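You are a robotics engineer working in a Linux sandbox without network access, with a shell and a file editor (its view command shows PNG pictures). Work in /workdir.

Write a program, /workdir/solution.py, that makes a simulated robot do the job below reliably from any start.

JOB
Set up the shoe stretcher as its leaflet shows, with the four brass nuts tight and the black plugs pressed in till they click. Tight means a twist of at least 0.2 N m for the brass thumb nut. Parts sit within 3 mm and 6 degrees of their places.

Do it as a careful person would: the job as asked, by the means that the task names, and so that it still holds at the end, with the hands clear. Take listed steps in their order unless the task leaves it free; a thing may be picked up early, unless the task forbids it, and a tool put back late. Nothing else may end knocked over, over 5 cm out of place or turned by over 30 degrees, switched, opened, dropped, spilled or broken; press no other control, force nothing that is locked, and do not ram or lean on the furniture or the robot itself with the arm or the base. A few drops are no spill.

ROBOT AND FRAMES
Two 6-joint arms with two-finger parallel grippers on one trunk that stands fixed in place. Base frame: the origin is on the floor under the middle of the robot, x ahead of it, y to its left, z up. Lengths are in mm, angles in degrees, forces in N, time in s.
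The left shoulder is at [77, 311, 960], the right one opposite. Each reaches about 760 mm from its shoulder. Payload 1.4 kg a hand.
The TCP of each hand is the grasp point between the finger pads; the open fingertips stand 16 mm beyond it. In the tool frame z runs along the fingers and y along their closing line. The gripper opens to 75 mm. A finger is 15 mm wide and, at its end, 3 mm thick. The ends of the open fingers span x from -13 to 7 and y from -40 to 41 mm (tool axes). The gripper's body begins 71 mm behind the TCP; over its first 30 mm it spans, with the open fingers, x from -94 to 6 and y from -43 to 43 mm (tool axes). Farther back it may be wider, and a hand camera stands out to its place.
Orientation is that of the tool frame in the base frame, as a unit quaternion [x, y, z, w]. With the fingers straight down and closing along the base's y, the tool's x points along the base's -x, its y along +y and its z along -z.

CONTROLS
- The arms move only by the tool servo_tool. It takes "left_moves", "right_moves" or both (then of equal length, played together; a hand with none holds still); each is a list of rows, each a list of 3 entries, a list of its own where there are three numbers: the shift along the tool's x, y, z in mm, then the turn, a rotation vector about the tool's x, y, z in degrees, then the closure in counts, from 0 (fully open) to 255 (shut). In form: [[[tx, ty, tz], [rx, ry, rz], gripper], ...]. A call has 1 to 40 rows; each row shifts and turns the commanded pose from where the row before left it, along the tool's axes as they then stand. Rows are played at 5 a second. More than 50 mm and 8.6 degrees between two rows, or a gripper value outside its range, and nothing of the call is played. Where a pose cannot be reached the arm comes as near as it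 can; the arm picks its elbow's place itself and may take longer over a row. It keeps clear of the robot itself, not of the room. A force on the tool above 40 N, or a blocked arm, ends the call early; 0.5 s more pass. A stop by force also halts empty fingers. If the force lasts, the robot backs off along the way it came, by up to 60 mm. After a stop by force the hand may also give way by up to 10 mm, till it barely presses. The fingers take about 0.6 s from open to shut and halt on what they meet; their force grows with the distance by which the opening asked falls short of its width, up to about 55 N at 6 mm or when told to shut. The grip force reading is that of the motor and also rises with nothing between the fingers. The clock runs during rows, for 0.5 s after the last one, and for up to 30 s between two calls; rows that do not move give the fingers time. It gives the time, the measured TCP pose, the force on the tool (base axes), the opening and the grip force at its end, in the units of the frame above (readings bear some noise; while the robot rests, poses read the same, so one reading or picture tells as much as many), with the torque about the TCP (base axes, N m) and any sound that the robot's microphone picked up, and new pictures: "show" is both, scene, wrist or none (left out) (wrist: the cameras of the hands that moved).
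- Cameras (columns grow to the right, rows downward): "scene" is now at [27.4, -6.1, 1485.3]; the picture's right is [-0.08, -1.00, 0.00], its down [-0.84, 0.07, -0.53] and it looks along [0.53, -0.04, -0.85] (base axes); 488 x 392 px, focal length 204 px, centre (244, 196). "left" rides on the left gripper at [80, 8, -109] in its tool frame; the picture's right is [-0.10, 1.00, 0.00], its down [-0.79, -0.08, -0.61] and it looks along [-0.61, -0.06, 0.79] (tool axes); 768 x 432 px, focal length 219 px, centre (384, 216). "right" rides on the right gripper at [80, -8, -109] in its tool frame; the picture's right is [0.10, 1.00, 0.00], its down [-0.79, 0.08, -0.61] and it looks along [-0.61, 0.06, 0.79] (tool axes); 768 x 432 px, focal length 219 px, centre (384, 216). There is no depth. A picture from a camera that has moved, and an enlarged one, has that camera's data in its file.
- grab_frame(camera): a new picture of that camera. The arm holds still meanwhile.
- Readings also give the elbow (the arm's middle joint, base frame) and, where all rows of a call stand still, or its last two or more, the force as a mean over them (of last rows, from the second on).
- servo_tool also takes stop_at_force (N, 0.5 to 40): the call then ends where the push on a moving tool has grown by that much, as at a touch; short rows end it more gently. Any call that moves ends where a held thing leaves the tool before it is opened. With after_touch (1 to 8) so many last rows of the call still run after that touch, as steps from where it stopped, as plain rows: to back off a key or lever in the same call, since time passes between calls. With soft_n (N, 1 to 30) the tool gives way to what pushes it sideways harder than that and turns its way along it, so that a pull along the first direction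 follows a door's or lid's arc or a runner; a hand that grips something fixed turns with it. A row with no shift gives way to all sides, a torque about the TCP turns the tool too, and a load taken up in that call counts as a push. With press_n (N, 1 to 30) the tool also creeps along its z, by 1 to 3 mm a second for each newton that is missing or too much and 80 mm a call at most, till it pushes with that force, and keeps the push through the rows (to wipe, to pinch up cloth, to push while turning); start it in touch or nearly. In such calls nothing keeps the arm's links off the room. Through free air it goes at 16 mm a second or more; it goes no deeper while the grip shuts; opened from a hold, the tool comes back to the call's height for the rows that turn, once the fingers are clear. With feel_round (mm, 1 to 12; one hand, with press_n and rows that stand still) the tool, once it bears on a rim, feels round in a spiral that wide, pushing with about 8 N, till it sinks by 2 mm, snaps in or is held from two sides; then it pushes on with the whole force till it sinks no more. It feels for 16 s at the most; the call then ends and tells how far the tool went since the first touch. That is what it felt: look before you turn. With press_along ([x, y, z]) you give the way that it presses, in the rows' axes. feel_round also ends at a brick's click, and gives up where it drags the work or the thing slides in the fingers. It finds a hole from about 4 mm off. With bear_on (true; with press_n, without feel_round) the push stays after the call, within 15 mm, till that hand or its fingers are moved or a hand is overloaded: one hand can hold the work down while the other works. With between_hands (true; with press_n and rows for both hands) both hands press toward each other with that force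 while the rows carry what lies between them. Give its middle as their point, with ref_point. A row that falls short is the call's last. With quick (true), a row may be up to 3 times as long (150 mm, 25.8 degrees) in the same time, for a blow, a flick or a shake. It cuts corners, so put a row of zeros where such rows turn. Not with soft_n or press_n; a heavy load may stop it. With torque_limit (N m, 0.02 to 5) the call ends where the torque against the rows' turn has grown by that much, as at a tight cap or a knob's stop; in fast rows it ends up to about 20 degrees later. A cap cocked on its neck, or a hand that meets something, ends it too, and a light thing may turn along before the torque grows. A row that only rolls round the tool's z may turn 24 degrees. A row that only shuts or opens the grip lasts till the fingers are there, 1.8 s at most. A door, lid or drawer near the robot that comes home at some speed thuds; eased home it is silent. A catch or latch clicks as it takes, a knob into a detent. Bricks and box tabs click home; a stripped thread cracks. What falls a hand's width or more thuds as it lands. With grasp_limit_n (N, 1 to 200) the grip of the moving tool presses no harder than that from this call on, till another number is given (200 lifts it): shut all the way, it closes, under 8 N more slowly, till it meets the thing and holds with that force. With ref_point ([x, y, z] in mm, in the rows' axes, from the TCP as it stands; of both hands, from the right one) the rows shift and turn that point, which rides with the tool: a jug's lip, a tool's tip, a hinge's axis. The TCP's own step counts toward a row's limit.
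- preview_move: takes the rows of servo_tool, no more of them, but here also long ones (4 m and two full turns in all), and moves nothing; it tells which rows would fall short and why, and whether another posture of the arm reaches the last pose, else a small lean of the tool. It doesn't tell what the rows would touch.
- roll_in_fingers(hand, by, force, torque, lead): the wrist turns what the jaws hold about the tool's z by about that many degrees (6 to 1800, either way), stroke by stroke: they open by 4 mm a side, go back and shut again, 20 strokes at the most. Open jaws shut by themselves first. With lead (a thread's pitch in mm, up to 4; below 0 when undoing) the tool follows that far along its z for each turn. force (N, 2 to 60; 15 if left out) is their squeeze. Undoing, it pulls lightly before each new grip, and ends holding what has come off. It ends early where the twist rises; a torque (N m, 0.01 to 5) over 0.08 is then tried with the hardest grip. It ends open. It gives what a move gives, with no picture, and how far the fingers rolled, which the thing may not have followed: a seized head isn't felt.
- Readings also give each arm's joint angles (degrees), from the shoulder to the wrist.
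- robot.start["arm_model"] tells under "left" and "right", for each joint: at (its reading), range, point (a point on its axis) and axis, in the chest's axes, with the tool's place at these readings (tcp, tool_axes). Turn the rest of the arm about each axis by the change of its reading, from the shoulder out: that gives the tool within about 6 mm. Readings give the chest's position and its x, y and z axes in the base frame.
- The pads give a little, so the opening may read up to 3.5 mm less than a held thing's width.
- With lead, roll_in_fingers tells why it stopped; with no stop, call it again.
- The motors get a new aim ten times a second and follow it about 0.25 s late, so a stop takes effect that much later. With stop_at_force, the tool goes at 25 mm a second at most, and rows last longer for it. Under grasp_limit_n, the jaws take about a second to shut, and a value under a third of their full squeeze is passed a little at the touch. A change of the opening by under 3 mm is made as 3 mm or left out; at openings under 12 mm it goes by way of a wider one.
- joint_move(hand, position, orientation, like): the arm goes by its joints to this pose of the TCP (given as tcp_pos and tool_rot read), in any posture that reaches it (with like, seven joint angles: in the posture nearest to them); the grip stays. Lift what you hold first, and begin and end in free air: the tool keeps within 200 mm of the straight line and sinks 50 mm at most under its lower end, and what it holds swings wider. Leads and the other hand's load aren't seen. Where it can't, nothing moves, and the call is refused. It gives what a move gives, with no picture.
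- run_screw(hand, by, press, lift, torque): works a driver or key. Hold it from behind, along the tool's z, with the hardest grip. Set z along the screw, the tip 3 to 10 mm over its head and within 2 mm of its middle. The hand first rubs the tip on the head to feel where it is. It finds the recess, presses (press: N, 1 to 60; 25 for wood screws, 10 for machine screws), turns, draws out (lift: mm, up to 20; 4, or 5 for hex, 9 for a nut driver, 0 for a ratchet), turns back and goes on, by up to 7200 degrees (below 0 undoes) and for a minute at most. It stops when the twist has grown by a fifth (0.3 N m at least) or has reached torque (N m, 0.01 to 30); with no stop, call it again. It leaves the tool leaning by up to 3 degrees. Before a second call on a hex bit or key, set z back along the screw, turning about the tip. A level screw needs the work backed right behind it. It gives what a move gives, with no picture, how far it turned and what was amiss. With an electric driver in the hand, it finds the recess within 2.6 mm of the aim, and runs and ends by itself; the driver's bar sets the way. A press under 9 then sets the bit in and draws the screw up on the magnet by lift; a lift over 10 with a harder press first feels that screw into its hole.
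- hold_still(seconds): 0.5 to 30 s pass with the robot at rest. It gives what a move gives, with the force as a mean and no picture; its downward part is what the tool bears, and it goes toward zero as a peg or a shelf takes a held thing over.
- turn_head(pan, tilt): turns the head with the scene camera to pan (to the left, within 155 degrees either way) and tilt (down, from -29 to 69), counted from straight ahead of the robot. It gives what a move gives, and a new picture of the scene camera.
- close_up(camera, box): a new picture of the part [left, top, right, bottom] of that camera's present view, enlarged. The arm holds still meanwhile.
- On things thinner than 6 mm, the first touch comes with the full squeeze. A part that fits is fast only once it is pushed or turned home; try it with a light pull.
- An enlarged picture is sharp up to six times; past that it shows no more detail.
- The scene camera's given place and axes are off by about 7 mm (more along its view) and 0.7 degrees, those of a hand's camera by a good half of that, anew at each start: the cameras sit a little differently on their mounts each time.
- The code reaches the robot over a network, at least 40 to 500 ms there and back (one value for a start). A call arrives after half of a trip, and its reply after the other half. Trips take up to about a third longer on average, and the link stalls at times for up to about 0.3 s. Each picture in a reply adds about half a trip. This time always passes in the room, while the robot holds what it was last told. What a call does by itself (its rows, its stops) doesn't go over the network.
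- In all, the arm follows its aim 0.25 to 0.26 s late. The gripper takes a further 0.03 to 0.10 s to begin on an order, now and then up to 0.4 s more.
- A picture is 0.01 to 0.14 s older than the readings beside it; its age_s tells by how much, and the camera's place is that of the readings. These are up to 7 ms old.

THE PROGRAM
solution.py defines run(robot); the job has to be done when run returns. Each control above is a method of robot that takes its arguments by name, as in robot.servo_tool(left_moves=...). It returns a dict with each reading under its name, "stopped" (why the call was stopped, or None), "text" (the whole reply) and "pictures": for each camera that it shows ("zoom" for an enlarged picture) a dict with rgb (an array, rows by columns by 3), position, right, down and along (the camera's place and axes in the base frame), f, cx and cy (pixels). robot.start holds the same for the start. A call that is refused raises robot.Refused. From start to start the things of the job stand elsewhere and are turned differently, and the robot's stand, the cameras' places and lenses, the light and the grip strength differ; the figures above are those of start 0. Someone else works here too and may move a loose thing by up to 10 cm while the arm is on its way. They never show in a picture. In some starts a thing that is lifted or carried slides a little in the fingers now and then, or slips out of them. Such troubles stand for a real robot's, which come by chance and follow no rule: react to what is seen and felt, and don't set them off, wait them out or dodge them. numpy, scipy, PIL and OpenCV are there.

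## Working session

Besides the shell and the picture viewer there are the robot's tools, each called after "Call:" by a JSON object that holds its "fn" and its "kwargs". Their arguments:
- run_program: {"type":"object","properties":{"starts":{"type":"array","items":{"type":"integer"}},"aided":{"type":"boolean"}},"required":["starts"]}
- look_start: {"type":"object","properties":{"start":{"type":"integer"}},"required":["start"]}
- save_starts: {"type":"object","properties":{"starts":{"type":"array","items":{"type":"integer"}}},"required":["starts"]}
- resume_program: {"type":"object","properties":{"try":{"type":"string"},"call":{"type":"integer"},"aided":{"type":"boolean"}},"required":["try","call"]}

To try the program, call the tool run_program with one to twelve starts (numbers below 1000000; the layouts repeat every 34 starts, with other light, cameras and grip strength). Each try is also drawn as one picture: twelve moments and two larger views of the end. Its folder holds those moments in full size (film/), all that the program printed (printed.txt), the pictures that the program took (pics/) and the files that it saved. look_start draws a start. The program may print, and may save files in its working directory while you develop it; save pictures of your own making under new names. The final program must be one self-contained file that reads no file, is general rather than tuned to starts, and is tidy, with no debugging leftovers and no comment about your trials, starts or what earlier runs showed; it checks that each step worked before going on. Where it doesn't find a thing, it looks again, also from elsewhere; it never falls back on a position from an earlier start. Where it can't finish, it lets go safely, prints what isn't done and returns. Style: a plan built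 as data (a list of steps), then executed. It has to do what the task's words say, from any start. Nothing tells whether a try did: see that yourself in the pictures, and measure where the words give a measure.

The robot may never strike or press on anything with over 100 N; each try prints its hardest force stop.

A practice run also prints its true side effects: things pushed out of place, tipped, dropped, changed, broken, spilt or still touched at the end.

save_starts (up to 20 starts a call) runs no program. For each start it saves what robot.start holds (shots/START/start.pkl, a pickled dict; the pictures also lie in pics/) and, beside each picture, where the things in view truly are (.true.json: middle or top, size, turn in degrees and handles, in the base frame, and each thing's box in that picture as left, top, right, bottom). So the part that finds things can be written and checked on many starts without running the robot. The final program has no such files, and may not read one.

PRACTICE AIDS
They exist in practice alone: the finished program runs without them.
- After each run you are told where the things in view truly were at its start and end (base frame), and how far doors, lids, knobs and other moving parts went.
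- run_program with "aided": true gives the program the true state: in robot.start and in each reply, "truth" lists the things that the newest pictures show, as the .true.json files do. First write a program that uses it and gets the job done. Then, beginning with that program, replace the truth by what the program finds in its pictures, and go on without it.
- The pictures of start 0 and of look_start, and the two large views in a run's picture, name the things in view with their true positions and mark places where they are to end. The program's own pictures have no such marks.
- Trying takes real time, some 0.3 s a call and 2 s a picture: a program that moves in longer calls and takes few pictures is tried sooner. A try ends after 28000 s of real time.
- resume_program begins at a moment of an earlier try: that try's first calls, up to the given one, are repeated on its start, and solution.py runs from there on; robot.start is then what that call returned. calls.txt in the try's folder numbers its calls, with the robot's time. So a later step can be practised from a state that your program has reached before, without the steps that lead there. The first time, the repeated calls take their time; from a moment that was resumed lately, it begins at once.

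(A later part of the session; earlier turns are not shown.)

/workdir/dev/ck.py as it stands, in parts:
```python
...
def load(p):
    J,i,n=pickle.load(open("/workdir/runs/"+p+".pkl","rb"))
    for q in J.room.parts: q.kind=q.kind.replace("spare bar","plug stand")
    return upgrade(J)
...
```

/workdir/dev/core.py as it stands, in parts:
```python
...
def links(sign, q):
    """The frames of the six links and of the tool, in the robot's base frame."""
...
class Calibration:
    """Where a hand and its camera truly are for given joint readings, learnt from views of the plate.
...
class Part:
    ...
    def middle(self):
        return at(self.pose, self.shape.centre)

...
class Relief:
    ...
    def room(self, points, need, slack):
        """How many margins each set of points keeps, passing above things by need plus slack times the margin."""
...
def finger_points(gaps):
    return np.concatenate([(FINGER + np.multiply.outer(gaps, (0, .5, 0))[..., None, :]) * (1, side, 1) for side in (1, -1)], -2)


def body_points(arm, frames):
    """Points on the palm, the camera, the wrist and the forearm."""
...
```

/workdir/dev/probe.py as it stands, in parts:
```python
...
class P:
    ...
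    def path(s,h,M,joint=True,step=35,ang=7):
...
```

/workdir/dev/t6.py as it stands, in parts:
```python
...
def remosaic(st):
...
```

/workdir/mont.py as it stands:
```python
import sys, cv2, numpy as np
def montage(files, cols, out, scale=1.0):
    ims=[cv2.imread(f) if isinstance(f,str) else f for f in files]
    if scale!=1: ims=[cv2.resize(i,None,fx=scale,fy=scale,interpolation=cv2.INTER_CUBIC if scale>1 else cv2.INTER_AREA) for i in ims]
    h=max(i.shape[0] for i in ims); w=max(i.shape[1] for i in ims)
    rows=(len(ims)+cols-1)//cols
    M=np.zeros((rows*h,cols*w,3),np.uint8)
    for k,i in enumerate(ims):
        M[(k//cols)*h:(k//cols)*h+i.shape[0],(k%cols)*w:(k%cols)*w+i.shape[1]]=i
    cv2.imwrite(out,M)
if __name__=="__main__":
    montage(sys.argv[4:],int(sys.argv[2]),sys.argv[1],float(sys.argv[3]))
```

```bash
cd /workdir/runs/053_start7; awk '/STEP 23 /{f=1} f' notes.txt | head -90 | cut -c1-220
```

```text
645 STEP 23 fit the heel block (left stretcher) True clock 1358 cpu 1
645 CHECKPOINT s23
645 route heel block left 10.78 [45.  0.  0.] None
649 loose heel block 1.15 2.80 0.00 [ 0.3 -1.4 -0.1]
649 route heel block left 10.78 [45.  0.  0.] None
652 sink [ 0.  -0.1  2.2] [0. 0. 0.]
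653 drag from [-0.3 -0.1  2.2] [0.8 0.6 8.9]
654 dragged None [58.7 -0.7 -5. ] [-4.1 -1.4  1.4]
655 route heel block left 0.40 None True
658 loose heel block 0.00 0.00 0.00 [0. 0. 0.]
660 loose heel block 0.00 0.00 0.00 [-0.2  0.5 -0.7]
661 round [(np.float64(2.0), array([-56.5,   0.3,   0. ]))]
662 loose heel block 1.15 6.27 0.00 [-0.1 -0.  -0.1]
662 route heel block left 10.78 [43.5 11.6  0. ] None
665 loose heel block 1.15 3.25 0.00 [ 0.7 -0.1 -0.1]
665 route heel block left 10.68 [45.  0.  0.] None
668 sink [ 0.4 -0.3 -0.2] [0. 0. 0.]
669 drag from [-0.4 -0.1  2.1] [1.1 2.6 9.7]
670 dragged None [58.  -3.2 -4.6] [-4.1 -1.   1.6]
671 route heel block left 0.50 None True
674 loose heel block 0.01 0.05 0.00 [-1.5  1.7 -0.2]
676 loose heel block 0.01 0.04 0.00 [-0.7  2.7 -3.8]
677 round [(np.float64(1.99), array([-53.9,   2.6,   0. ]))]
678 loose heel block 1.15 6.27 0.00 [-0.1 -0.   0. ]
678 route heel block left 10.68 [45.  0.  0.] None
681 loose heel block 1.15 4.59 0.00 [ 1.  -0.2 -0.3]
681 route heel block left 10.68 [45.  0.  0.] None
684 sink [-0.8  0.3 -0.4] [0. 0. 0.]
685 drag from [-0.9 -0.4  2.1] [ 0.5  1.8 10.7]
686 dragged None [53.6  0.1 -3.4] [-4.5 -1.4  1.9]
687 route heel block left 0.50 None True
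690 loose heel block 0.01 0.09 0.00 [-1.4  1.2 -1.5]
692 loose heel block 0.01 0.08 0.00 [-0.3  1.1 -4.1]
693 round [(np.float64(1.99), array([-47.4,  -0.7,   0. ]))]
694 loose heel block 1.15 6.25 0.00 [ 0.1 -0.  -0.1]
694 route heel block left 10.68 [43.5 11.6  0. ] None
697 loose heel block 1.15 5.04 0.00 [ 0.5 -0.2 -0.2]
697 route heel block left 12.72 None False
700 sink [ 0.2 -1.1  2.1] [0. 0. 0.]
701 sink [-0.2 -0.7  0.7] [0.6 0.2 1.1]
702 gripped 0.00 62.19
704 TROUBLE fit the heel block (right stretcher) the heel block was missed
704 route heel block left 10.68 [43.5 11.6  0. ] None
707 loose heel block 0.15 0.77 0.00 [ -3.9  -5.3 -13. ]
709 loose heel block 0.10 0.64 0.00 [ 3.5 -3.8 -1.4]
710 round [(np.float64(1.95), array([-26.7,  -4.6,   0. ]))]
711 loose heel block 1.15 4.42 0.00 [-0.1  0.  -0.2]
711 route heel block left 11.40 [67.6 18.1  0. ] None
714 loose heel block 1.00 0.93 0.00 [ 1.1  0.2 -0.4]
716 loose heel block 1.15 4.72 0.00 [ 0.5  0.2 -0.2]
716 route heel block left 11.40 [67.6 18.1  0. ] None
719 sink [ 0.2 -1.5  1.6] [0. 0. 0.]
720 drag from [ 0.3 -0.9  2.1] [ 0.7 -0.8  8. ]
721 dragged None [85.2 15.4 -4.8] [-4.8 -0.9  1. ]
722 route heel block left 0.50 None True
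725 loose heel block 0.00 0.00 0.00 [ 0. -0.  0.]
726    + {'left hand out of reach, approached as far as the arm can': "row 18 (row 18: the arm would meet the robot's body; short by 11.0 mm and 7.0 degrees)"}
728 TROUBLE fit the heel block (right stretcher) the arm fell short
728 route heel block left 1.81 None True
730    + {'left hand out of reach, approached as far as the arm can': "row 3 (row 3: the arm would meet the robot's body; short by 3.0 mm and 5.0 degrees)"}
732 travel missed [ -2.9 -62.2 -21.4  -2.3  -3.4 -84.8]
734    + {'left hand out of reach, approached as far as the arm can': "row 3 (row 3: the arm would meet the robot's body; short by 1.0 mm and 3.0 degrees)"}
736 travel missed [ -4.5 -57.2 -19.8  -2.5  -4.  -82. ]
739 loose heel block 0.02 0.10 0.00 [ 5.7 -3.5  7.2]
741 loose heel block 0.00 0.00 0.00 [0. 0. 0.]
742 round [(np.float64(1.98), array([-83.9, -15.4,   0. ]))]
743 loose heel block 1.14 5.31 0.00 [ 0.1 -0.1 -0.1]
743 route heel block left 11.40 [60.6 35.   0. ] None
746 loose heel block 1.00 1.26 0.00 [-0.5 -0.1  0.2]
748 loose heel block 1.15 4.66 0.00 [-0.4  0.4  0.3]
748 route heel block left 11.40 [60.6 35.   0. ] None
751 sink [-1.9  1.1  0.1] [0. 0. 0.]
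753 sink [-0.3  0.3  0.5] [-1.2  0.3  0.1]
754 drag from [-1.9  0.4  2.1] [0.9 1.3 8.8]
755 dragged None [75.5 37.1 -7.2] [-4.4 -1.3  1.3]
756 route heel block left 1.62 None True
759 loose heel block 0.00 0.00 0.00 [-0.  0.  0.]
761 loose heel block 0.00 0.00 0.00 [-0.  0.  0.]
762 round [(np.float64(1.88), array([-64.4, -29.5,   0. ]))]
763 loose heel block 1.03 5.55 0.00 [ 0.1  0.1 -0.1]
763 route heel block left 10.78 [ 43.5 -11.6   0. ] None
766 loose heel block 1.15 2.71 0.00 [-1.1 -1.1 -0.2]
766 route heel block left 10.78 [45.  0.  0.] None
769 sink [-0.3  2.1  0.4] [0. 0. 0.]
771 sink [-0.2  0.9  1.8] [-0.7  0.9  0.2]
772 drag from [-1.4  0.7  2.1] [0.3 2.5 8.6]
773 dragged None [58.4 -0.2 -4.5] [-4.5 -1.3  1.7]
774 route heel block left 1.21 None True
777 loose heel block 0.00 0.00 0.00 [-0. -0.  0.]
779 loose heel block 0.01 0.04 0.00 [ 0.3 -1.7  2.3]
```

```bash
cd /workdir/runs/053_start7; awk '/STEP 23 /{f=1} f' notes.txt | tail -n +90 | grep -v "stroke\|back\|wind\|loose\|round" | head -90 | cut -c1-200; awk '/STEP 19 /{f=1} /STEP 20 /{f=0} f' notes.txt | cut -c1-200
```

```text
781 route heel block left 10.68 [45.  0.  0.] None
784 route heel block left 10.68 [45.  0.  0.] None
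787 sink [-1.2  2.2  0.9] [0. 0. 0.]
789 sink [-0.9  0.4  0.4] [-1.2  0.7  0.5]
790 drag from [-1.5 -0.1  2.2] [-0.9  0.9 10.6]
791 dragged None [58.8  1.6 -4. ] [-4.5 -1.3  1. ]
792 route heel block left 1.81 None True
799 route heel block left 10.68 [ 43.5 -11.6   0. ] None
802 route heel block left 10.68 [ 43.5 -11.6   0. ] None
805 sink [-0.7  2.4  0.2] [0. 0. 0.]
807 sink [0.6 0.2 0.7] [-1.2  0.7  0.1]
808 drag from [-1.9  0.2  2.2] [-0.3  4.2  9.9]
809 dragged None [57.1 -9.8 -2.5] [-4.2  1.5  1.6]
810 route heel block left 1.50 None True
817 route heel block left 10.68 [ 43.5 -11.6   0. ] None
820 route heel block left 10.68 [ 43.5 -11.6   0. ] None
823 sink [-0.5  2.4  0.5] [0. 0. 0.]
825 sink [ 0.5  1.1 -0. ] [-1.2  0.7  0.3]
826 drag from [-1.5  1.1  2.1] [-0.   2.6  7.5]
827 dragged None [54.9 -9.7 -1.6] [-3.6  1.7  1.4]
828 route heel block left 1.80 None True
832    + {'left hand out of reach, approached as far as the arm can': "row 18 (row 18: the arm would meet the robot's body; short by 4.0 mm and 4.0 degrees)"}
834 TROUBLE fit the heel block (right stretcher) the arm fell short
834 route heel block left 2.51 None True
836    + {'left hand out of reach, approached as far as the arm can': "row 3 (row 3: the arm would meet the robot's body; short by 4.0 mm and 4.0 degrees)"}
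838 travel missed [ -7.2 -59.4 -42.7  -4.6  -9.3 -81.4]
840    + {'left hand out of reach, approached as far as the arm can': "row 2 (row 2: the arm would meet the robot's body; short by 6.0 mm and 5.0 degrees)"}
842 travel missed [ -7.  -59.5 -42.4  -4.6  -9.1 -81.4]
844    + {'left hand out of reach, approached as far as the arm can': "row 2 (row 2: the arm would meet the robot's body; short by 7.0 mm and 5.0 degrees)"}
846 travel missed [ -7.1 -59.5 -42.5  -4.6  -9.1 -81.2]
847 TROUBLE fit the heel block (right stretcher) the arm did not get to its place
847 route heel block right 3.41 None True
857 route heel block left 10.68 [39.  22.5  0. ] None
859    + {'left hand out of reach, approached as far as the arm can': "row 21 (row 21: the arm would meet the robot's body; short by 2.0 mm and 6.0 degrees)"}
860 travel missed [  8.6  22.3 -34.3  -8.7 -18.8  90.3]
861    + {'left hand out of reach, approached as far as the arm can': "row 2 (row 2: the arm would meet the robot's body; short by 3.0 mm and 4.0 degrees)"}
862 travel missed [  9.   18.1 -37.8  -7.7 -19.9  89.6]
863    + {'left hand out of reach, approached as far as the arm can': "row 2 (row 2: the arm would meet the robot's body; short by 5.0 mm and 4.0 degrees)"}
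864 travel missed [  8.9  17.8 -38.   -7.7 -19.9  89.6]
864 TROUBLE fit the heel block (right stretcher) the arm did not get to its place
864 route heel block left 10.68 [39.  22.5  0. ] None
866 travel missed [-9.4 -0.4 -7.9  0.4 -2.9 -0.4]
869 route heel block left 10.68 [39.  22.5  0. ] None
872 sink [-2.2  1.9 -0.3] [0. 0. 0.]
874 sink [ 0.3 -0.5  0.8] [-1.6 -0.1 -0.2]
875 drag from [-1.9 -0.1  2.1] [0.1 0.6 9.9]
876 dragged None [49.1 26.8 -5.4] [-3.7 -1.9  1.9]
877 route heel block left 1.62 None True
884 route heel block left 10.43 [25.  0.  0.] None
887 route heel block left 10.51 [25.  0.  0.] None
890 sink [-1.4  1.7 -0.4] [0. 0. 0.]
892 sink [-0.1  0.5 -1. ] [-1.2  0.1 -0.2]
893 drag from [-1.2 -0.3  2.2] [-0.8  2.7 10.2]
894 dragged None [23.3  0.8 -0.4] [-5.2  1.   4.1]
895 route heel block left 1.20 None True
898 route heel block left 7.53 None False
901 sink [ 0.3  1.7 -1.2] [0. 0. 0.]
902 sink [-0.3  0.9  1.2] [-0.9  0.3 -0.7]
903 gripped 58.00 60.09
905 held heel block 0.93 1.00 [ 0.2 -1.   0.3 -0.3 -0.1 -0.1]
905 fit cost inf
905 set down 0.40 3.30 [-132.  266.   80.]
907 laid [ 0.1  1.2  0.3 -0.3  0.6 -0.5] [-0.1  1.4  9.4]
909 route heel block left 0.50 None True
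912 route heel block left 0.40 None True
914 sink [0.2 0.2 0.7] [-1.2  0.2 -0.2]
915 sink [ 0.2 -0.5  1.4] [-1.3  0.2 -0. ]
916 gripped 57.30 58.00
918 held heel block 1.00 1.00 [ 0.2 -0.   0.5 -0.7 -0.6 -0.3]
918 fit cost 0.20
920 plate 0.80 0.67 473.58 [ 1.  -1.2 -0.   0.1  0.2  0.1]
921 held heel block 0.92 1.00 [-0.1 -0.   0.2  0.   0.  -0. ]
923 peck [-2.2  0.5 -0.1] [0. 0.] [0. 0. 0.] [0.2 0.5 0.1] [ 1.9 -4.   7.6]
925 peck [-1.9  4.8  0. ] [0. 0.] [-1.2  0.3  0. ] [0.5 0.6 0.1] [-1.4  2.2  4.8]
927 peck [2.  0.6 0.1] [0. 0.] [-1.9  1.7  0. ] [0.6 0.2 0.1] [ 2.1 -0.4  7.1]
929 peck [ 1.   1.2 -0. ] [0. 0.] [-1.3  1.9  0. ] [0.6 0.3 0. ] [ 2.4 -0.2  6.8]
931 peck [1.1 0.7 0.1] [ 0.  -0.5] [-1.   2.3  0. ] [0.3 0.2 0.2] [ 1.7 -0.1  6.5]
933 plate 0.91 1.00 466.03 [-0.1 -0.4  0.6 -0.   0.1 -0. ]
934 held heel block 0.92 1.00 [ 0.   0.   0.   0.1 -0.1 -0. ]
936 peck [ 0.5 -0.9 -6.1] [-0.5 -0.5] [-0.7  2.5  0. ] [0.4 0.2 0. ] [0.3 0.1 1.6]
937 down 0 34.00 [-0.  -1.4 27.9  0.4  0.2 -0. ] [0.3 0.1 1.8]
938 down 0 26.60 [-0.  -1.3 19.8  0.3  0.1 -0. ] [ 0.2 -0.3  1.7]
939 down 0 3 [-1.1 -1.2  1.1  0.2  0.4 -0. ] [ 1.8 -1.3  5.5]
942 fitted heel block 0.96 0.78 272.94 [-1.4 -0.8  2.2  0.1  0.1  0.1]
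942 STEP 24 fit the heel block (right stretcher) True clock 1928 cpu 44
942 CHECKPOINT s24
942 route nut left 0.40 None True
945 route nut left 0.40 None True
947 sink [-1.4 -1.8 -1.5] [0. 0. 0.]
948 sink [-1.3 -0.5  0.2] [-0.3  1.2 -0.9]
493 STEP 19 press the outer plug till it clicks (right stretcher) True clock 996 cpu 0
493 CHECKPOINT s19
493 route nut right 2.37 None True
496 loose nut 1.15 2.64 0.00 [ 1.1  1.  -0. ]
496 route nut right 2.37 None True
498 sink [-1.5 -3.3 -2. ] [0. 0. 0.]
499 sink [-0.1 -1.2 -1.6] [-0.8 -1.8 -1.1]
501 sink [0.5 1.4 1.1] [-0.9 -2.2 -1.7]
502 touched 26.90
503 gripped 25.80 27.00
504 set down 0.28 0.48 [  72. -232.    0.]
506 laid [-2.4  1.9  4.3 -0.8 -0.2 -0.3] [-0.8  1.7  4.8]
508 route nut left 5.27 None True
512 loose nut 0.00 0.00 0.00 [-0.  0.  0.]
514 loose nut 0.00 0.00 0.00 [ 1.7 -2.6  0. ]
515 round [(np.float64(1.77), array([-13.7, 108.4,   0. ])), (np.float64(1.36), array([ 3.3, -4.5, 33.7]))]
516 loose nut 1.15 6.90 0.00 [-0.1  0.2  0. ]
516 route nut left 1.00 None True
519 loose nut 0.00 0.00 0.00 [-0.  0.  0.]
521 loose nut 1.15 7.47 0.00 [-1.7  0.6 -0. ]
521 route nut left 1.00 None True
523 sink [ 0.2 -0.1  0.8] [0. 0. 0.]
524 sink [-0.1 -0.   0.5] [ 0.1 -0.   0.4]
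525 touched 26.40
526 gripped 25.70 27.00
527 set down 0.35 0.55 [-52. 224.   0.]
529 laid [-2.8 -3.3  3.1  0.9 -0.1  0.2] [-2.  -1.4  8. ]
531 route nut left 2.77 None True
534 loose nut 0.00 0.00 0.00 [0. 0. 0.]
536 loose nut 1.15 7.47 0.00 [ 1.9 -1.1  0. ]
536 route nut left 3.17 None True
539 sink [ 2.3 -1.7  0.1] [0. 0. 0.]
540 sink [ 0.3 -0.3 -1.1] [ 0.8 -1.3  0.1]
541 touched 26.00
542 gripped 25.30 27.00
543 set down 0.29 0.49 [ 66. 226.   0.]
545 laid [-3.4 -1.2  5.2  0.3 -0.2  0.2] [-0.7 -1.2  2.3]
```

```bash
cd /workdir; awk '/STEP 19 /{f=1} /STEP 20 /{f=0} f' runs/053_start3/notes.txt | cut -c1-200; python3 mont.py v/m.png 2 0.8 runs/053_start3/ov/{0527,0535,0806,0808,0809}.jpg runs/053_start7/ov/0662.jpg; cat dev/ck.py
```

```text
517 STEP 19 press the outer plug till it clicks (right stretcher) True clock 1142 cpu 0
517 CHECKPOINT s19
517 route nut left 17.45 None False
520    + {'left hand out of reach, approached as far as the arm can': "row 30 (row 30: the arm would meet the robot's body; short by 14.0 mm and 0.0 degrees)"}
522 travel missed [ 12.4  -3.9 -49.2   0.1   0.2  -0.2]
525 loose nut 1.15 1.71 0.00 [-0.  -0.6  0. ]
527 loose nut 1.00 2.60 0.00 [0.4 0.5 0. ]
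527 route nut right 23.86 None False
530    + {'right hand out of reach, approached as far as the arm can': "row 33 (row 33: the arm would meet the robot's body; short by 18.0 mm and 0.0 degrees)"}
532 travel missed [  0.8   4.8 -16.2  -0.1  -0.    0. ]
535 loose nut 1.15 4.54 0.00 [-0.9  0.3 -0. ]
535 route nut right 16.27 None True
538 sink [-0.2  0.6 -0.4] [0. 0. 0.]
539 sink [2.  1.2 1.6] [-0.3  0.2 -0.2]
541 sink [2.2 1.2 0.9] [0.1 1.  0.3]
543 sink [-0.  -0.9  5.4] [0.5 1.6 0.6]
545 sink [ 0.2 -0.1  5.5] [0.6 1.4 1.8]
547 sink [ 1.3  1.4 -0.3] [0.7 1.4 3. ]
548 touched 26.50
549 gripped 25.70 27.00
550 set down 0.23 0.43 [  14. -234.    0.]
552 laid [-0.1  1.4  5.9 -0.1 -0.1  0.2] [0.3 0.4 2.4]
from lab import *
import lab,sys
K.note=print
def load(p):
    J,i,n=pickle.load(open("/workdir/runs/"+p+".pkl","rb"))
    for q in J.room.parts: q.kind=q.kind.replace("spare bar","plug stand")
    return upgrade(J)
def near(J,x,y): return min(J.room.parts,key=lambda p:np.linalg.norm(at(inv(J.room.robot),p.middle())[:2]-(x,y)))
def relmap(J,p,f="/workdir/v/m.png",r=220):
    room=J.room; rel=room.relief()
    H=np.clip((rel.heights/10+17)*4,0,255).astype(np.uint8); im=cv2.applyColorMap(H,cv2.COLORMAP_TURBO)
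    T=cv2.resize(np.uint8(room.table),None,fx=2,fy=2,interpolation=0); im[(T==0)&(H==0)]=128
    c=(p.middle()[:2]-AREA[0]).astype(int); im=cv2.copyMakeBorder(im,r,r,r,r,0)[c[0]:c[0]+2*r,c[1]:c[1]+2*r].copy(); cv2.circle(im,(r,r),30,(255,255,255))
    return im[::-1,::-1][ WARN:0@0.012] global loadsave.cpp:275 findDecoder imread_('runs/053_start3/ov/0809.jpg'): can't open/read file: check file path/integrity
Traceback (most recent call last):
  File "/workdir/mont.py", line 12, in <module>
    montage(sys.argv[4:],int(sys.argv[2]),sys.argv[1],float(sys.argv[3]))
    ~~~~~~~^^^^^^^^^^^^^^^^^^^^^^^^^^^^^^^^^^^^^^^^^^^^^^^^^^^^^^^^^^^^^^
  File "/workdir/mont.py", line 4, in montage
    if scale!=1: ims=[cv2.resize(i,None,fx=scale,fy=scale,interpolation=cv2.INTER_CUBIC if scale>1 else cv2.INTER_AREA) for i in ims]
                      ~~~~~~~~~~^^^^^^^^^^^^^^^^^^^^^^^^^^^^^^^^^^^^^^^^^^^^^^^^^^^^^^^^^^^^^^^^^^^^^^^^^^^^^^^^^^^^^^^
cv2.error: OpenCV(4.12.0) /io/opencv/modules/imgproc/src/resize.cpp:4208: error: (-215:Assertion failed) !ssize.empty() in function 'resize'
```

View /workdir/v/m.png

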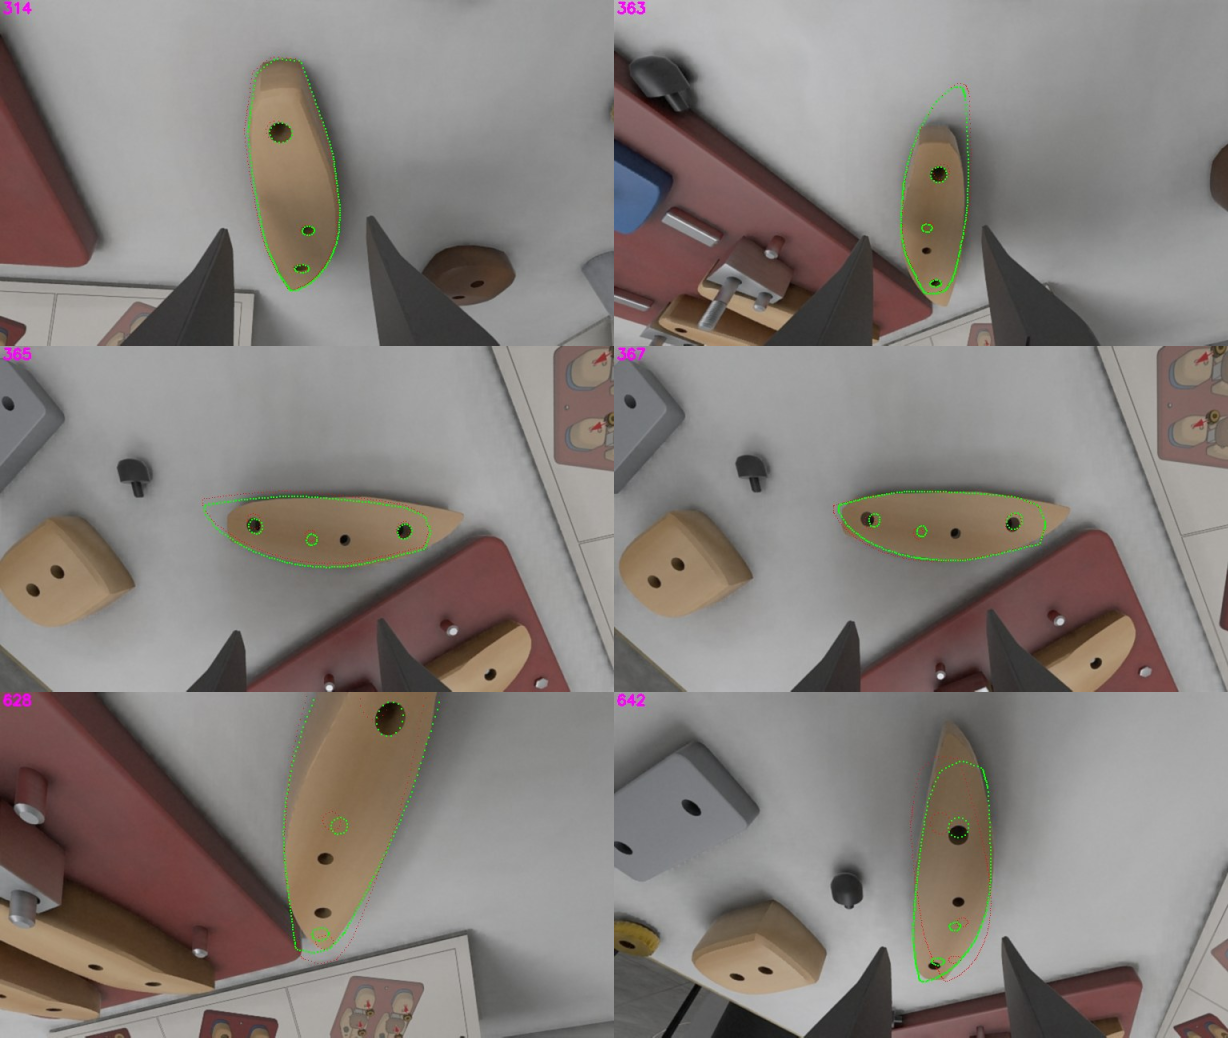

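```bash
cd /workdir/dev; cat > /tmp/q.py <<'E'
import sys; sys.path.insert(0,"/workdir/dev")
from ck import *
for st,ss in ((3,(0,3,20,28,30)),(7,(0,3,20,30))):
  for s in ss:
    J=load(f"053_start{st}/ck/s{s}")
    print(st,s,[(at(inv(J.room.robot),p.middle()).round().tolist(),round(float(p.merit),2),p.fitted) for p in J.room.parts if p.kind=="nut"])
E
python3 /tmp/q.py; cd ..; python3 mont.py v/m.png 2 0.8 runs/053_start3/ov/{0527,0535,0806,0808}.jpg runs/053_start7/ov/{0662,0514}.jpg; awk '/STEP 30 /{f=1} f' runs/053_start7/notes.txt | head -12 | cut -c1-200; ls runs/053_start3/pics | tail -5;  ls runs/053_start3/
```

```text
3 0 [([499.0, 306.0, 747.0], 1.85, False), ([198.0, -62.0, 747.0], 1.82, False), ([559.0, -151.0, 747.0], 1.7, False)]
3 3 [([499.0, 306.0, 747.0], 1.85, False), ([198.0, -62.0, 747.0], 1.82, False), ([559.0, -151.0, 747.0], 1.7, False), ([199.0, -53.0, 768.0], 1.53, False)]
3 20 [([499.0, 306.0, 747.0], 1.85, False), ([386.0, -248.0, 747.0], 1.82, False), ([559.0, -151.0, 747.0], 1.7, False), ([199.0, -53.0, 768.0], 1.53, False)]
3 28 [([365.0, 53.0, 810.0], 1.85, True), ([365.0, -79.0, 810.0], 1.82, True), ([559.0, -151.0, 747.0], 1.7, False), ([199.0, -53.0, 768.0], 1.53, False)]
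3 30 [([365.0, 53.0, 810.0], 1.85, True), ([365.0, -79.0, 810.0], 1.82, True), ([265.0, 53.0, 810.0], 1.7, True)]
7 0 [([205.0, -15.0, 747.0], 1.86, False), ([204.0, 47.0, 747.0], 1.84, False), ([195.0, -108.0, 747.0], 1.58, False)]
7 3 [([205.0, -15.0, 747.0], 1.86, False), ([204.0, 47.0, 747.0], 1.84, False), ([195.0, -108.0, 747.0], 1.58, False), ([204.0, 43.0, 763.0], 1.61, False)]
7 20 [([443.0, -245.0, 747.0], 1.86, False), ([318.0, 212.0, 747.0], 1.84, False), ([437.0, 212.0, 747.0], 1.58, False), ([204.0, 43.0, 763.0], 1.61, False)]
7 30 [([365.0, -79.0, 810.0], 1.86, True), ([365.0, 53.0, 810.0], 1.84, True), ([265.0, 53.0, 810.0], 1.58, True), ([204.0, 43.0, 763.0], 1.61, False)]
1178 STEP 30 tighten the heel nut (left stretcher) True clock 2764 cpu 1
1178 CHECKPOINT s30
1178 route nut right 2.91 None True
1182 loose nut 0.00 0.00 0.00 [ 0. -0. -0.]
1184 loose nut 0.84 5.26 0.00 [1.5 2.5 0.7]
1184 route nut left 29.66 None True
1184 in the way []
1188 loose nut 1.15 7.60 0.00 [0.9 1.9 0.3]
1188 route nut left inf None True
1188 in the way []
1190 loose nut 1.15 7.50 0.00 [-0.8 -0.7 -0. ]
1190 TROUBLE slip a nut over the heel post (right stretcher) no way to grip the nut was found
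995_zoom.png
997_zoom.json
997_zoom.png
999_zoom.json
999_zoom.png
calls.txt
ck
film
film.png
log.pkl
notes.txt
ov
pics
printed.txt
solution.py
```

View /workdir/v/m.png

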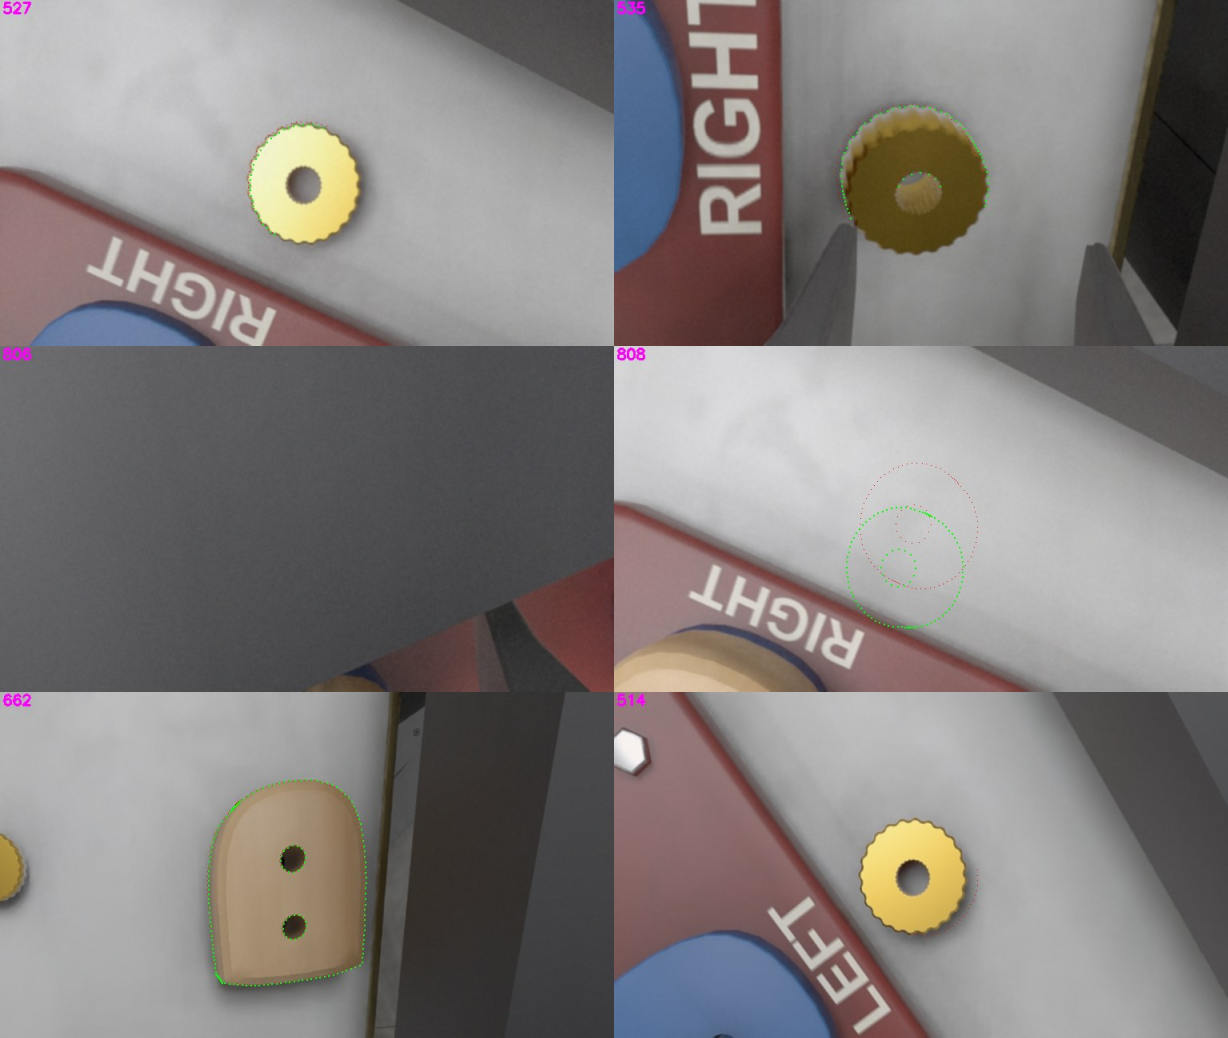

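```bash
cd /workdir/dev; cat > /tmp/q.py <<'E'
import sys,glob; sys.path.insert(0,"/workdir/dev")
from ck import *
for d in sorted(glob.glob("/workdir/runs/05[13]_start*")):
    L=pickle.load(open(d+"/log.pkl","rb"))
    for i,r in enumerate(L):
        for k in r:
            if "out of reach" in k:
                h=k.split()[0]; s=SIDES[h]
                q=r["q"][h]; fr=links(s,q)
                a=Arm.__new__(Arm); a.calibration=Calibration(s,np.eye(4)); a.sign=s
                pts=np.concatenate([body_points(a,fr),at(fr[6],finger_points(r[h+"_finger_gap"]))])
                dist=np.maximum(pts[:,0]-SLAB_FRONT,pts[:,2]-SLAB_TOP); j=dist.argmin()
                rr=np.hypot(pts[:,0],pts[:,1]); 
                print(d[-11:],r["n"],h,r[k][-60:],"q",q.round(),"tcp",fr[6][:3,3].round(),"slab %.0f"%dist[j],"post %.0f"%rr.min())
E
python3 /tmp/q.py; cd ..; ls runs/053_start3/pics | head -30 | tr '\n' ' '; cat dev/t6.py | head -30
```

```text
051_start13 253 left hat pose from this posture; short by 0.0 mm and 3.0 degrees) q [ 36.  61.  62.  17. 111.  25.] tcp [577. -21. 795.] slab 186 post 352
051_start14 103 left uld meet the robot's body; short by 10.0 mm and 2.0 degrees) q [  66.   29.  106.   39.   94. -114.] tcp [270. -50. 827.] slab 9 post 137
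051_start14 565 right uld meet the robot's body; short by 11.0 mm and 0.0 degrees) q [ 43.  17. 125.  45.  75.  74.] tcp [191. -67. 834.] slab 8 post 134
051_start14 569 right uld meet the robot's body; short by 12.0 mm and 0.0 degrees) q [ 43.  11. 122.  54.  75.  73.] tcp [190. -68. 874.] slab 7 post 134
051_start14 577 right uld meet the robot's body; short by 14.0 mm and 0.0 degrees) q [ 43.  11. 122.  54.  75.  74.] tcp [189. -67. 877.] slab 6 post 132
/051_start3 79 right ould meet the robot's body; short by 4.0 mm and 0.0 degrees) q [56. 41. 96. 37. 97. 58.] tcp [274.  52. 780.] slab 6 post 154
/051_start3 82 right ould meet the robot's body; short by 5.0 mm and 1.0 degrees) q [56. 41. 96. 36. 96. 57.] tcp [272.  53. 778.] slab 5 post 152
/051_start3 90 left uld meet the robot's body; short by 19.0 mm and 1.0 degrees) q [ 48.  26. 120.  53.  92.  -8.] tcp [206. 155. 815.] slab 4 post 199
/051_start3 94 left uld meet the robot's body; short by 11.0 mm and 0.0 degrees) q [ 48.  23. 119.  55.  92.  -8.] tcp [206. 155. 828.] slab 4 post 199
/051_start3 98 left uld meet the robot's body; short by 13.0 mm and 0.0 degrees) q [ 48.  24. 119.  56.  92.  -8.] tcp [206. 155. 830.] slab 5 post 199
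/051_start3 103 left ould meet the robot's body; short by 9.0 mm and 0.0 degrees) q [ 48.  24. 119.  55.  92.  -8.] tcp [206. 155. 826.] slab 5 post 199
/051_start3 107 left uld meet the robot's body; short by 11.0 mm and 0.0 degrees) q [ 48.  24. 119.  56.  92.  -8.] tcp [206. 155. 829.] slab 5 post 199
/051_start3 111 left uld meet the robot's body; short by 11.0 mm and 0.0 degrees) q [ 48.  23. 119.  55.  92.  -8.] tcp [206. 155. 829.] slab 5 post 199
/051_start3 116 left uld meet the robot's body; short by 11.0 mm and 0.0 degrees) q [ 48.  24. 119.  55.  92.  -8.] tcp [206. 155. 828.] slab 4 post 199
/051_start3 120 left ould meet the robot's body; short by 7.0 mm and 0.0 degrees) q [ 48.  24. 119.  55.  92.  -9.] tcp [206. 155. 825.] slab 4 post 199
/051_start3 124 left uld meet the robot's body; short by 10.0 mm and 0.0 degrees) q [ 48.  24. 119.  55.  92.  -9.] tcp [206. 155. 828.] slab 5 post 199
/051_start3 129 left uld meet the robot's body; short by 10.0 mm and 0.0 degrees) q [ 48.  24. 119.  55.  92.  -8.] tcp [205. 155. 827.] slab 4 post 199
/051_start3 133 left uld meet the robot's body; short by 14.0 mm and 1.0 degrees) q [ 48.  23. 119.  56.  92.  -8.] tcp [206. 154. 831.] slab 5 post 199
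/051_start3 137 left ould meet the robot's body; short by 6.0 mm and 0.0 degrees) q [ 48.  24. 120.  54.  92.  -8.] tcp [206. 155. 823.] slab 4 post 199
/051_start3 142 left ould meet the robot's body; short by 9.0 mm and 0.0 degrees) q [ 48.  24. 120.  55.  92.  -8.] tcp [205. 156. 826.] slab 4 post 199
/051_start3 146 left ould meet the robot's body; short by 9.0 mm and 0.0 degrees) q [ 48.  24. 119.  55.  92.  -8.] tcp [206. 155. 827.] slab 5 post 200
/051_start3 150 left uld meet the robot's body; short by 12.0 mm and 0.0 degrees) q [ 48.  23. 119.  55.  92.  -8.] tcp [205. 155. 829.] slab 5 post 199
/051_start3 155 left ould meet the robot's body; short by 6.0 mm and 0.0 degrees) q [ 48.  25. 119.  55.  92.  -8.] tcp [206. 155. 824.] slab 5 post 199
/051_start3 159 left uld meet the robot's body; short by 10.0 mm and 0.0 degrees) q [ 48.  24. 119.  55.  92.  -8.] tcp [205. 155. 827.] slab 4 post 199
/051_start3 163 left uld meet the robot's body; short by 12.0 mm and 0.0 degrees) q [ 48.  24. 119.  55.  92.  -8.] tcp [206. 155. 829.] slab 5 post 199
/051_start3 168 left ould meet the robot's body; short by 8.0 mm and 0.0 degrees) q [ 48.  24. 119.  55.  92.  -8.] tcp [206. 155. 825.] slab 4 post 199
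/051_start3 172 left uld meet the robot's body; short by 10.0 mm and 0.0 degrees) q [ 48.  24. 119.  55.  92.  -8.] tcp [206. 154. 827.] slab 4 post 199
/051_start3 176 left ould meet the robot's body; short by 9.0 mm and 0.0 degrees) q [ 48.  24. 119.  55.  92.  -8.] tcp [205. 155. 826.] slab 4 post 199
/051_start3 181 left uld meet the robot's body; short by 10.0 mm and 0.0 degrees) q [ 48.  24. 119.  55.  92.  -8.] tcp [206. 155. 828.] slab 4 post 199
/051_start3 185 left ould meet the robot's body; short by 7.0 mm and 0.0 degrees) q [ 48.  24. 119.  55.  92.  -8.] tcp [206. 155. 826.] slab 4 post 199
/051_start3 189 left ould meet the robot's body; short by 7.0 mm and 0.0 degrees) q [ 48.  24. 119.  55.  92.  -8.] tcp [206. 155. 825.] slab 4 post 199
/051_start3 194 left ould meet the robot's body; short by 8.0 mm and 0.0 degrees) q [ 48.  24. 119.  55.  92.  -8.] tcp [207. 153. 825.] slab 5 post 199
/051_start3 198 left uld meet the robot's body; short by 10.0 mm and 0.0 degrees) q [ 48.  24. 119.  55.  92.  -8.] tcp [206. 154. 827.] slab 5 post 199
/051_start3 202 left ould meet the robot's body; short by 8.0 mm and 0.0 degrees) q [ 48.  24. 119.  55.  92.  -8.] tcp [206. 155. 826.] slab 4 post 199
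/051_start3 207 left ould meet the robot's body; short by 9.0 mm and 0.0 degrees) q [ 48.  24. 119.  55.  92.  -8.] tcp [206. 155. 827.] slab 4 post 199
/051_start3 211 left uld meet the robot's body; short by 10.0 mm and 0.0 degrees) q [ 48.  24. 119.  55.  92.  -8.] tcp [206. 155. 828.] slab 4 post 199
/051_start3 215 left ould meet the robot's body; short by 6.0 mm and 0.0 degrees) q [ 48.  24. 119.  55.  92.  -8.] tcp [205. 155. 824.] slab 4 post 199
/053_start0 951 right hat pose from this posture; short by 0.0 mm and 4.0 degrees) q [  37.   37.   91.   51.   88. -104.] tcp [417. -76. 823.] slab 156 post 297
/053_start3 75 right ould meet the robot's body; short by 8.0 mm and 0.0 degrees) q [ 63.  45.  76.  54.  73. 109.] tcp [203. 169. 853.] slab 6 post 185
/053_start3 520 left uld meet the robot's body; short by 14.0 mm and 0.0 degrees) q [ 59.  28. 102.  45.  74.  98.] tcp [190. -82. 861.] slab 6 post 157
/053_start3 530 right uld meet the robot's body; short by 18.0 mm and 0.0 degrees) q [ 59.  27. 111.  52.  80. -30.] tcp [193. -66. 819.] slab 6 post 166
/053_start7 726 left uld meet the robot's body; short by 11.0 mm and 7.0 degrees) q [ 23.  -6. 146.  41.  96.  27.] tcp [199. 236. 832.] slab 26 post 233
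/053_start7 730 left ould meet the robot's body; short by 3.0 mm and 5.0 degrees) q [ 23.  -5. 146.  40.  95.  23.] tcp [202. 235. 831.] slab 32 post 243
/053_start7 734 left ould meet the robot's body; short by 1.0 mm and 3.0 degrees) q [ 24.  -4. 145.  39.  95.  20.] tcp [207. 234. 829.] slab 34 post 248
/053_start7 832 left ould meet the robot's body; short by 4.0 mm and 4.0 degrees) q [ 30. -13. 144.  45.  95.  24.] tcp [197. 217. 856.] slab 23 post 233
/053_start7 836 left ould meet the robot's body; short by 4.0 mm and 4.0 degrees) q [ 31. -13. 144.  44.  95.  23.] tcp [201. 213. 859.] slab 24 post 236
/053_start7 840 left ould meet the robot's body; short by 6.0 mm and 5.0 degrees) q [ 31. -13. 144.  44.  95.  22.] tcp [201. 213. 858.] slab 25 post 236
/053_start7 844 left ould meet the robot's body; short by 7.0 mm and 5.0 degrees) q [ 31. -13. 144.  44.  95.  22.] tcp [201. 213. 858.] slab 24 post 236
/053_start7 859 left ould meet the robot's body; short by 2.0 mm and 6.0 degrees) q [ 29. -16. 144.  47.  90. -13.] tcp [198. 234. 866.] slab 18 post 250
/053_start7 861 left ould meet the robot's body; short by 3.0 mm and 4.0 degrees) q [ 29. -16. 144.  47.  90. -12.] tcp [202. 231. 869.] slab 22 post 250
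/053_start7 863 left ould meet the robot's body; short by 5.0 mm and 4.0 degrees) q [ 29. -16. 144.  47.  90. -12.] tcp [202. 231. 869.] slab 22 post 250
000_left.json 000_left.png 000_right.json 000_right.png 000_scene.json 000_scene.png 004_scene.json 004_scene.png 005_scene.json 005_scene.png 006_zoom.json 006_zoom.png 007_zoom.json 007_zoom.png 008_zoom.json 008_zoom.png 009_zoom.json 009_zoom.png 010_zoom.json 010_zoom.png 011_zoom.json 011_zoom.png 012_zoom.json 012_zoom.png 013_zoom.json 013_zoom.png 018_left.json 018_left.png 020_left.json 020_left.png from t3 import *
import json
def remosaic(st):
    d=glob.glob(f"/workdir/runs/02[567]_start{st}")[0]; w=pickle.load(open(d+"/survey.pkl","rb")); fs=sorted(glob.glob(d+"/pics/*zoom.png"))
    sc=[f for f in sorted(glob.glob(d+"/pics/*scene.png")) if f<fs[0]][-1]; J=json.load(open(sc[:-4]+".json")); full=cv2.imread(sc)[...,::-1]
    for f in fs:
        j=json.load(open(f[:-4]+".json")); im=np.ascontiguousarray(cv2.imread(f)[...,::-1]); z=j["f"]/J["f"]; k=w["f"]/j["f"]
        x,y=round(J["cx"]-j["cx"]/z),round(J["cy"]-j["cy"]/z); same=full[y:y+round(im.shape[0]/z),x:x+round(im.shape[1]/z)]
        move=[[k,0,w["cx"]-.5-k*(j["cx"]-.5)],[0,k,w["cy"]-.5-k*(j["cy"]-.5)]]
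        cv2.warpAffine(cv2.convertScaleAbs(im,alpha=same.mean()/im.mean()),np.array(move),w["rgb"].shape[1::-1],w["rgb"],1,cv2.BORDER_TRANSPARENT)
    return View(w)
if __name__=="__main__":
    O=pickle.load(open("/workdir/dev/layouts.pkl","rb")); ims=[]
    for st in map(int,sys.argv[1:]):
        PL,cam,ps=O[st]; v=remosaic(st); table,H=survey_table(table_plan(v,cam),[(PLATE,np.eye(4)),(FITTINGS,np.eye(4))]+[(SHAPES[k],p) for k,p in ps])
        im=np.uint8(np.clip(Plan(v,cam,*AREA,TABLE).rgb[...,::-1],0,255)).copy(); im[~table]//=2
        c=cv2.applyColorMap(np.uint8(np.clip((H-TABLE)*1.5,0,255)),cv2.COLORMAP_JET); im[H>TABLE]=(im[H>TABLE]*.4+.6*c[H>TABLE]); im=im[::-1,::-1].copy()[10:380]; cv2.putText(im,str(st),(3,20),0,.7,(255,0,255),2); ims.append(im)
    cv2.imwrite("/workdir/v/m.png",np.vstack([np.hstack(ims[i:i+3]) for i in range(0,len(ims),3)]))
```

```bash
cd /workdir/dev; cat > /tmp/q.py <<'E'
import sys,glob; sys.path.insert(0,"/workdir/dev")
from ck import *
rows=[]
for d in sorted(glob.glob("/workdir/runs/0[45][139]_start*")):
    try: L=pickle.load(open(d+"/log.pkl","rb"))
    except Exception: continue
    for i,r in enumerate(L):
      for h,s in SIDES.items():
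        if "q" not in r or h+"_finger_gap" not in r: continue
        q=r["q"][h]
        if q[2]<128: continue
        bad=any("out of reach" in k and k.startswith(h) for k in r)
        fr=links(s,q)
        a=Arm.__new__(Arm); a.calibration=Calibration(s,np.eye(4)); a.sign=s
        pts=np.concatenate([body_points(a,fr),at(fr[6],finger_points(r[h+"_finger_gap"]))])
        rr=np.hypot(pts[:,0]-60,pts[:,1]+300*s); j=rr.argmin()
        rows.append((rr[j],bad,d[-11:],r["n"],h,q.round(),pts[j].round(),j))
rows.sort(key=lambda x:x[0])
for r in rows[:40]: print("%.0f"%r[0],*r[1:])
E
python3 /tmp/q.py; cat > /tmp/q2.py <<'E'
import sys; sys.path.insert(0,"/workdir/dev")
from t6 import *
O=pickle.load(open("/workdir/dev/layouts.pkl","rb"))
v=remosaic(3); cv2.imwrite("/workdir/v/m.png",np.uint8(np.clip(v.rgb[...,::-1],0,255))); print(v.rgb.shape)
print([(k,p[:3,3].round()) for k,p in O[3][2] if k=="nut"])
E
python3 /tmp/q2.py
```

```text
23 False 053_start15 295 right [  5. -23. 157.   4. 122.  31.] [  83. -298. 1127.] 167
27 False 053_start15 290 right [  6. -22. 156.   4. 122.  31.] [  87. -297. 1128.] 167
43 False /053_start7 881 left [-28. -19. 151.  50.  75.  96.] [  98.  320. 1136.] 167
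44 False /053_start7 885 left [-28. -19. 151.  50.  75.  96.] [  98.  320. 1136.] 167
45 False /053_start7 760 left [-28. -18. 151.  50.  75.  96.] [ 100.  321. 1137.] 167
45 False /053_start7 764 left [-28. -18. 151.  50.  75.  96.] [ 100.  321. 1136.] 167
46 False 051_start12 629 right [-21. -18. 151.  46.  74. 102.] [ 103. -317. 1135.] 167
48 False /053_start7 740 left [ 52. -18. 150.  48. 104. -95.] [  90.  262. 1137.] 167
48 False /053_start7 744 left [ 52. -18. 150.  48. 104. -95.] [  90.  262. 1137.] 167
51 False /053_start7 860 left [ 29. -16. 144.  47.  90. -13.] [110. 307. 978.] 70
51 True /053_start7 859 left [ 29. -16. 144.  47.  90. -13.] [110. 308. 978.] 70
51 False /053_start7 862 left [ 29. -16. 144.  47.  90. -12.] [111. 305. 979.] 70
51 True /053_start7 861 left [ 29. -16. 144.  47.  90. -12.] [111. 305. 979.] 70
51 False /053_start7 864 left [ 29. -16. 144.  47.  90. -12.] [111. 305. 979.] 70
51 True /053_start7 863 left [ 29. -16. 144.  47.  90. -12.] [111. 305. 979.] 70
51 False /053_start7 865 left [ 29. -16. 144.  47.  90. -12.] [111. 305. 979.] 70
58 False /053_start7 858 left [ 58. -15. 149.  48. 104. -89.] [  91.  251. 1138.] 167
58 False /053_start7 853 left [ 58. -15. 149.  48. 104. -89.] [  91.  251. 1138.] 167
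58 False /053_start7 854 left [ 58. -15. 149.  48. 104. -89.] [  91.  251. 1138.] 167
59 True /053_start7 836 left [ 31. -13. 144.  44.  95.  23.] [ 88. 248. 967.] 88
59 True /053_start7 840 left [ 31. -13. 144.  44.  95.  22.] [ 88. 248. 967.] 88
59 True /053_start7 844 left [ 31. -13. 144.  44.  95.  22.] [ 88. 247. 967.] 88
60 False /053_start7 839 left [ 31. -13. 144.  44.  95.  23.] [ 88. 247. 967.] 88
60 False /053_start7 837 left [ 31. -13. 144.  44.  95.  23.] [ 88. 247. 967.] 88
60 False /053_start7 838 left [ 31. -13. 144.  44.  95.  23.] [ 88. 247. 967.] 88
60 False /053_start7 841 left [ 31. -13. 144.  44.  95.  23.] [ 88. 247. 967.] 88
60 False /053_start7 845 left [ 31. -13. 144.  44.  95.  23.] [ 88. 247. 967.] 88
60 False /053_start7 846 left [ 31. -13. 144.  44.  95.  23.] [ 88. 247. 967.] 88
60 False /053_start7 847 left [ 31. -13. 144.  44.  95.  23.] [ 88. 247. 967.] 88
60 False /053_start7 848 left [ 31. -13. 144.  44.  95.  23.] [ 88. 247. 967.] 88
60 False /053_start7 842 left [ 31. -13. 144.  44.  95.  23.] [ 88. 247. 967.] 88
60 False /053_start7 843 left [ 31. -13. 144.  44.  95.  23.] [ 88. 247. 967.] 88
60 True /053_start7 832 left [ 30. -13. 144.  45.  95.  24.] [ 84. 245. 967.] 88
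61 False /053_start7 833 left [ 30. -13. 144.  45.  95.  24.] [ 84. 244. 967.] 88
61 False /053_start7 834 left [ 31. -13. 144.  45.  95.  24.] [ 84. 244. 967.] 88
61 False /053_start7 835 left [ 31. -13. 144.  45.  95.  24.] [ 84. 244. 967.] 88
62 True /053_start7 734 left [ 24.  -4. 145.  39.  95.  20.] [102. 254. 948.] 88
62 True /053_start7 730 left [ 23.  -5. 146.  40.  95.  23.] [ 96. 250. 950.] 88
62 False /053_start7 735 left [ 24.  -4. 145.  39.  95.  20.] [102. 254. 947.] 88
62 False /053_start7 736 left [ 24.  -4. 145.  39.  95.  20.] [102. 254. 947.] 88
(775, 1445, 3)
[('nut', array([126., 318., -17.])), ('nut', array([ 186., -138.,  -17.])), ('nut', array([-175.,  -49.,  -17.]))]
```

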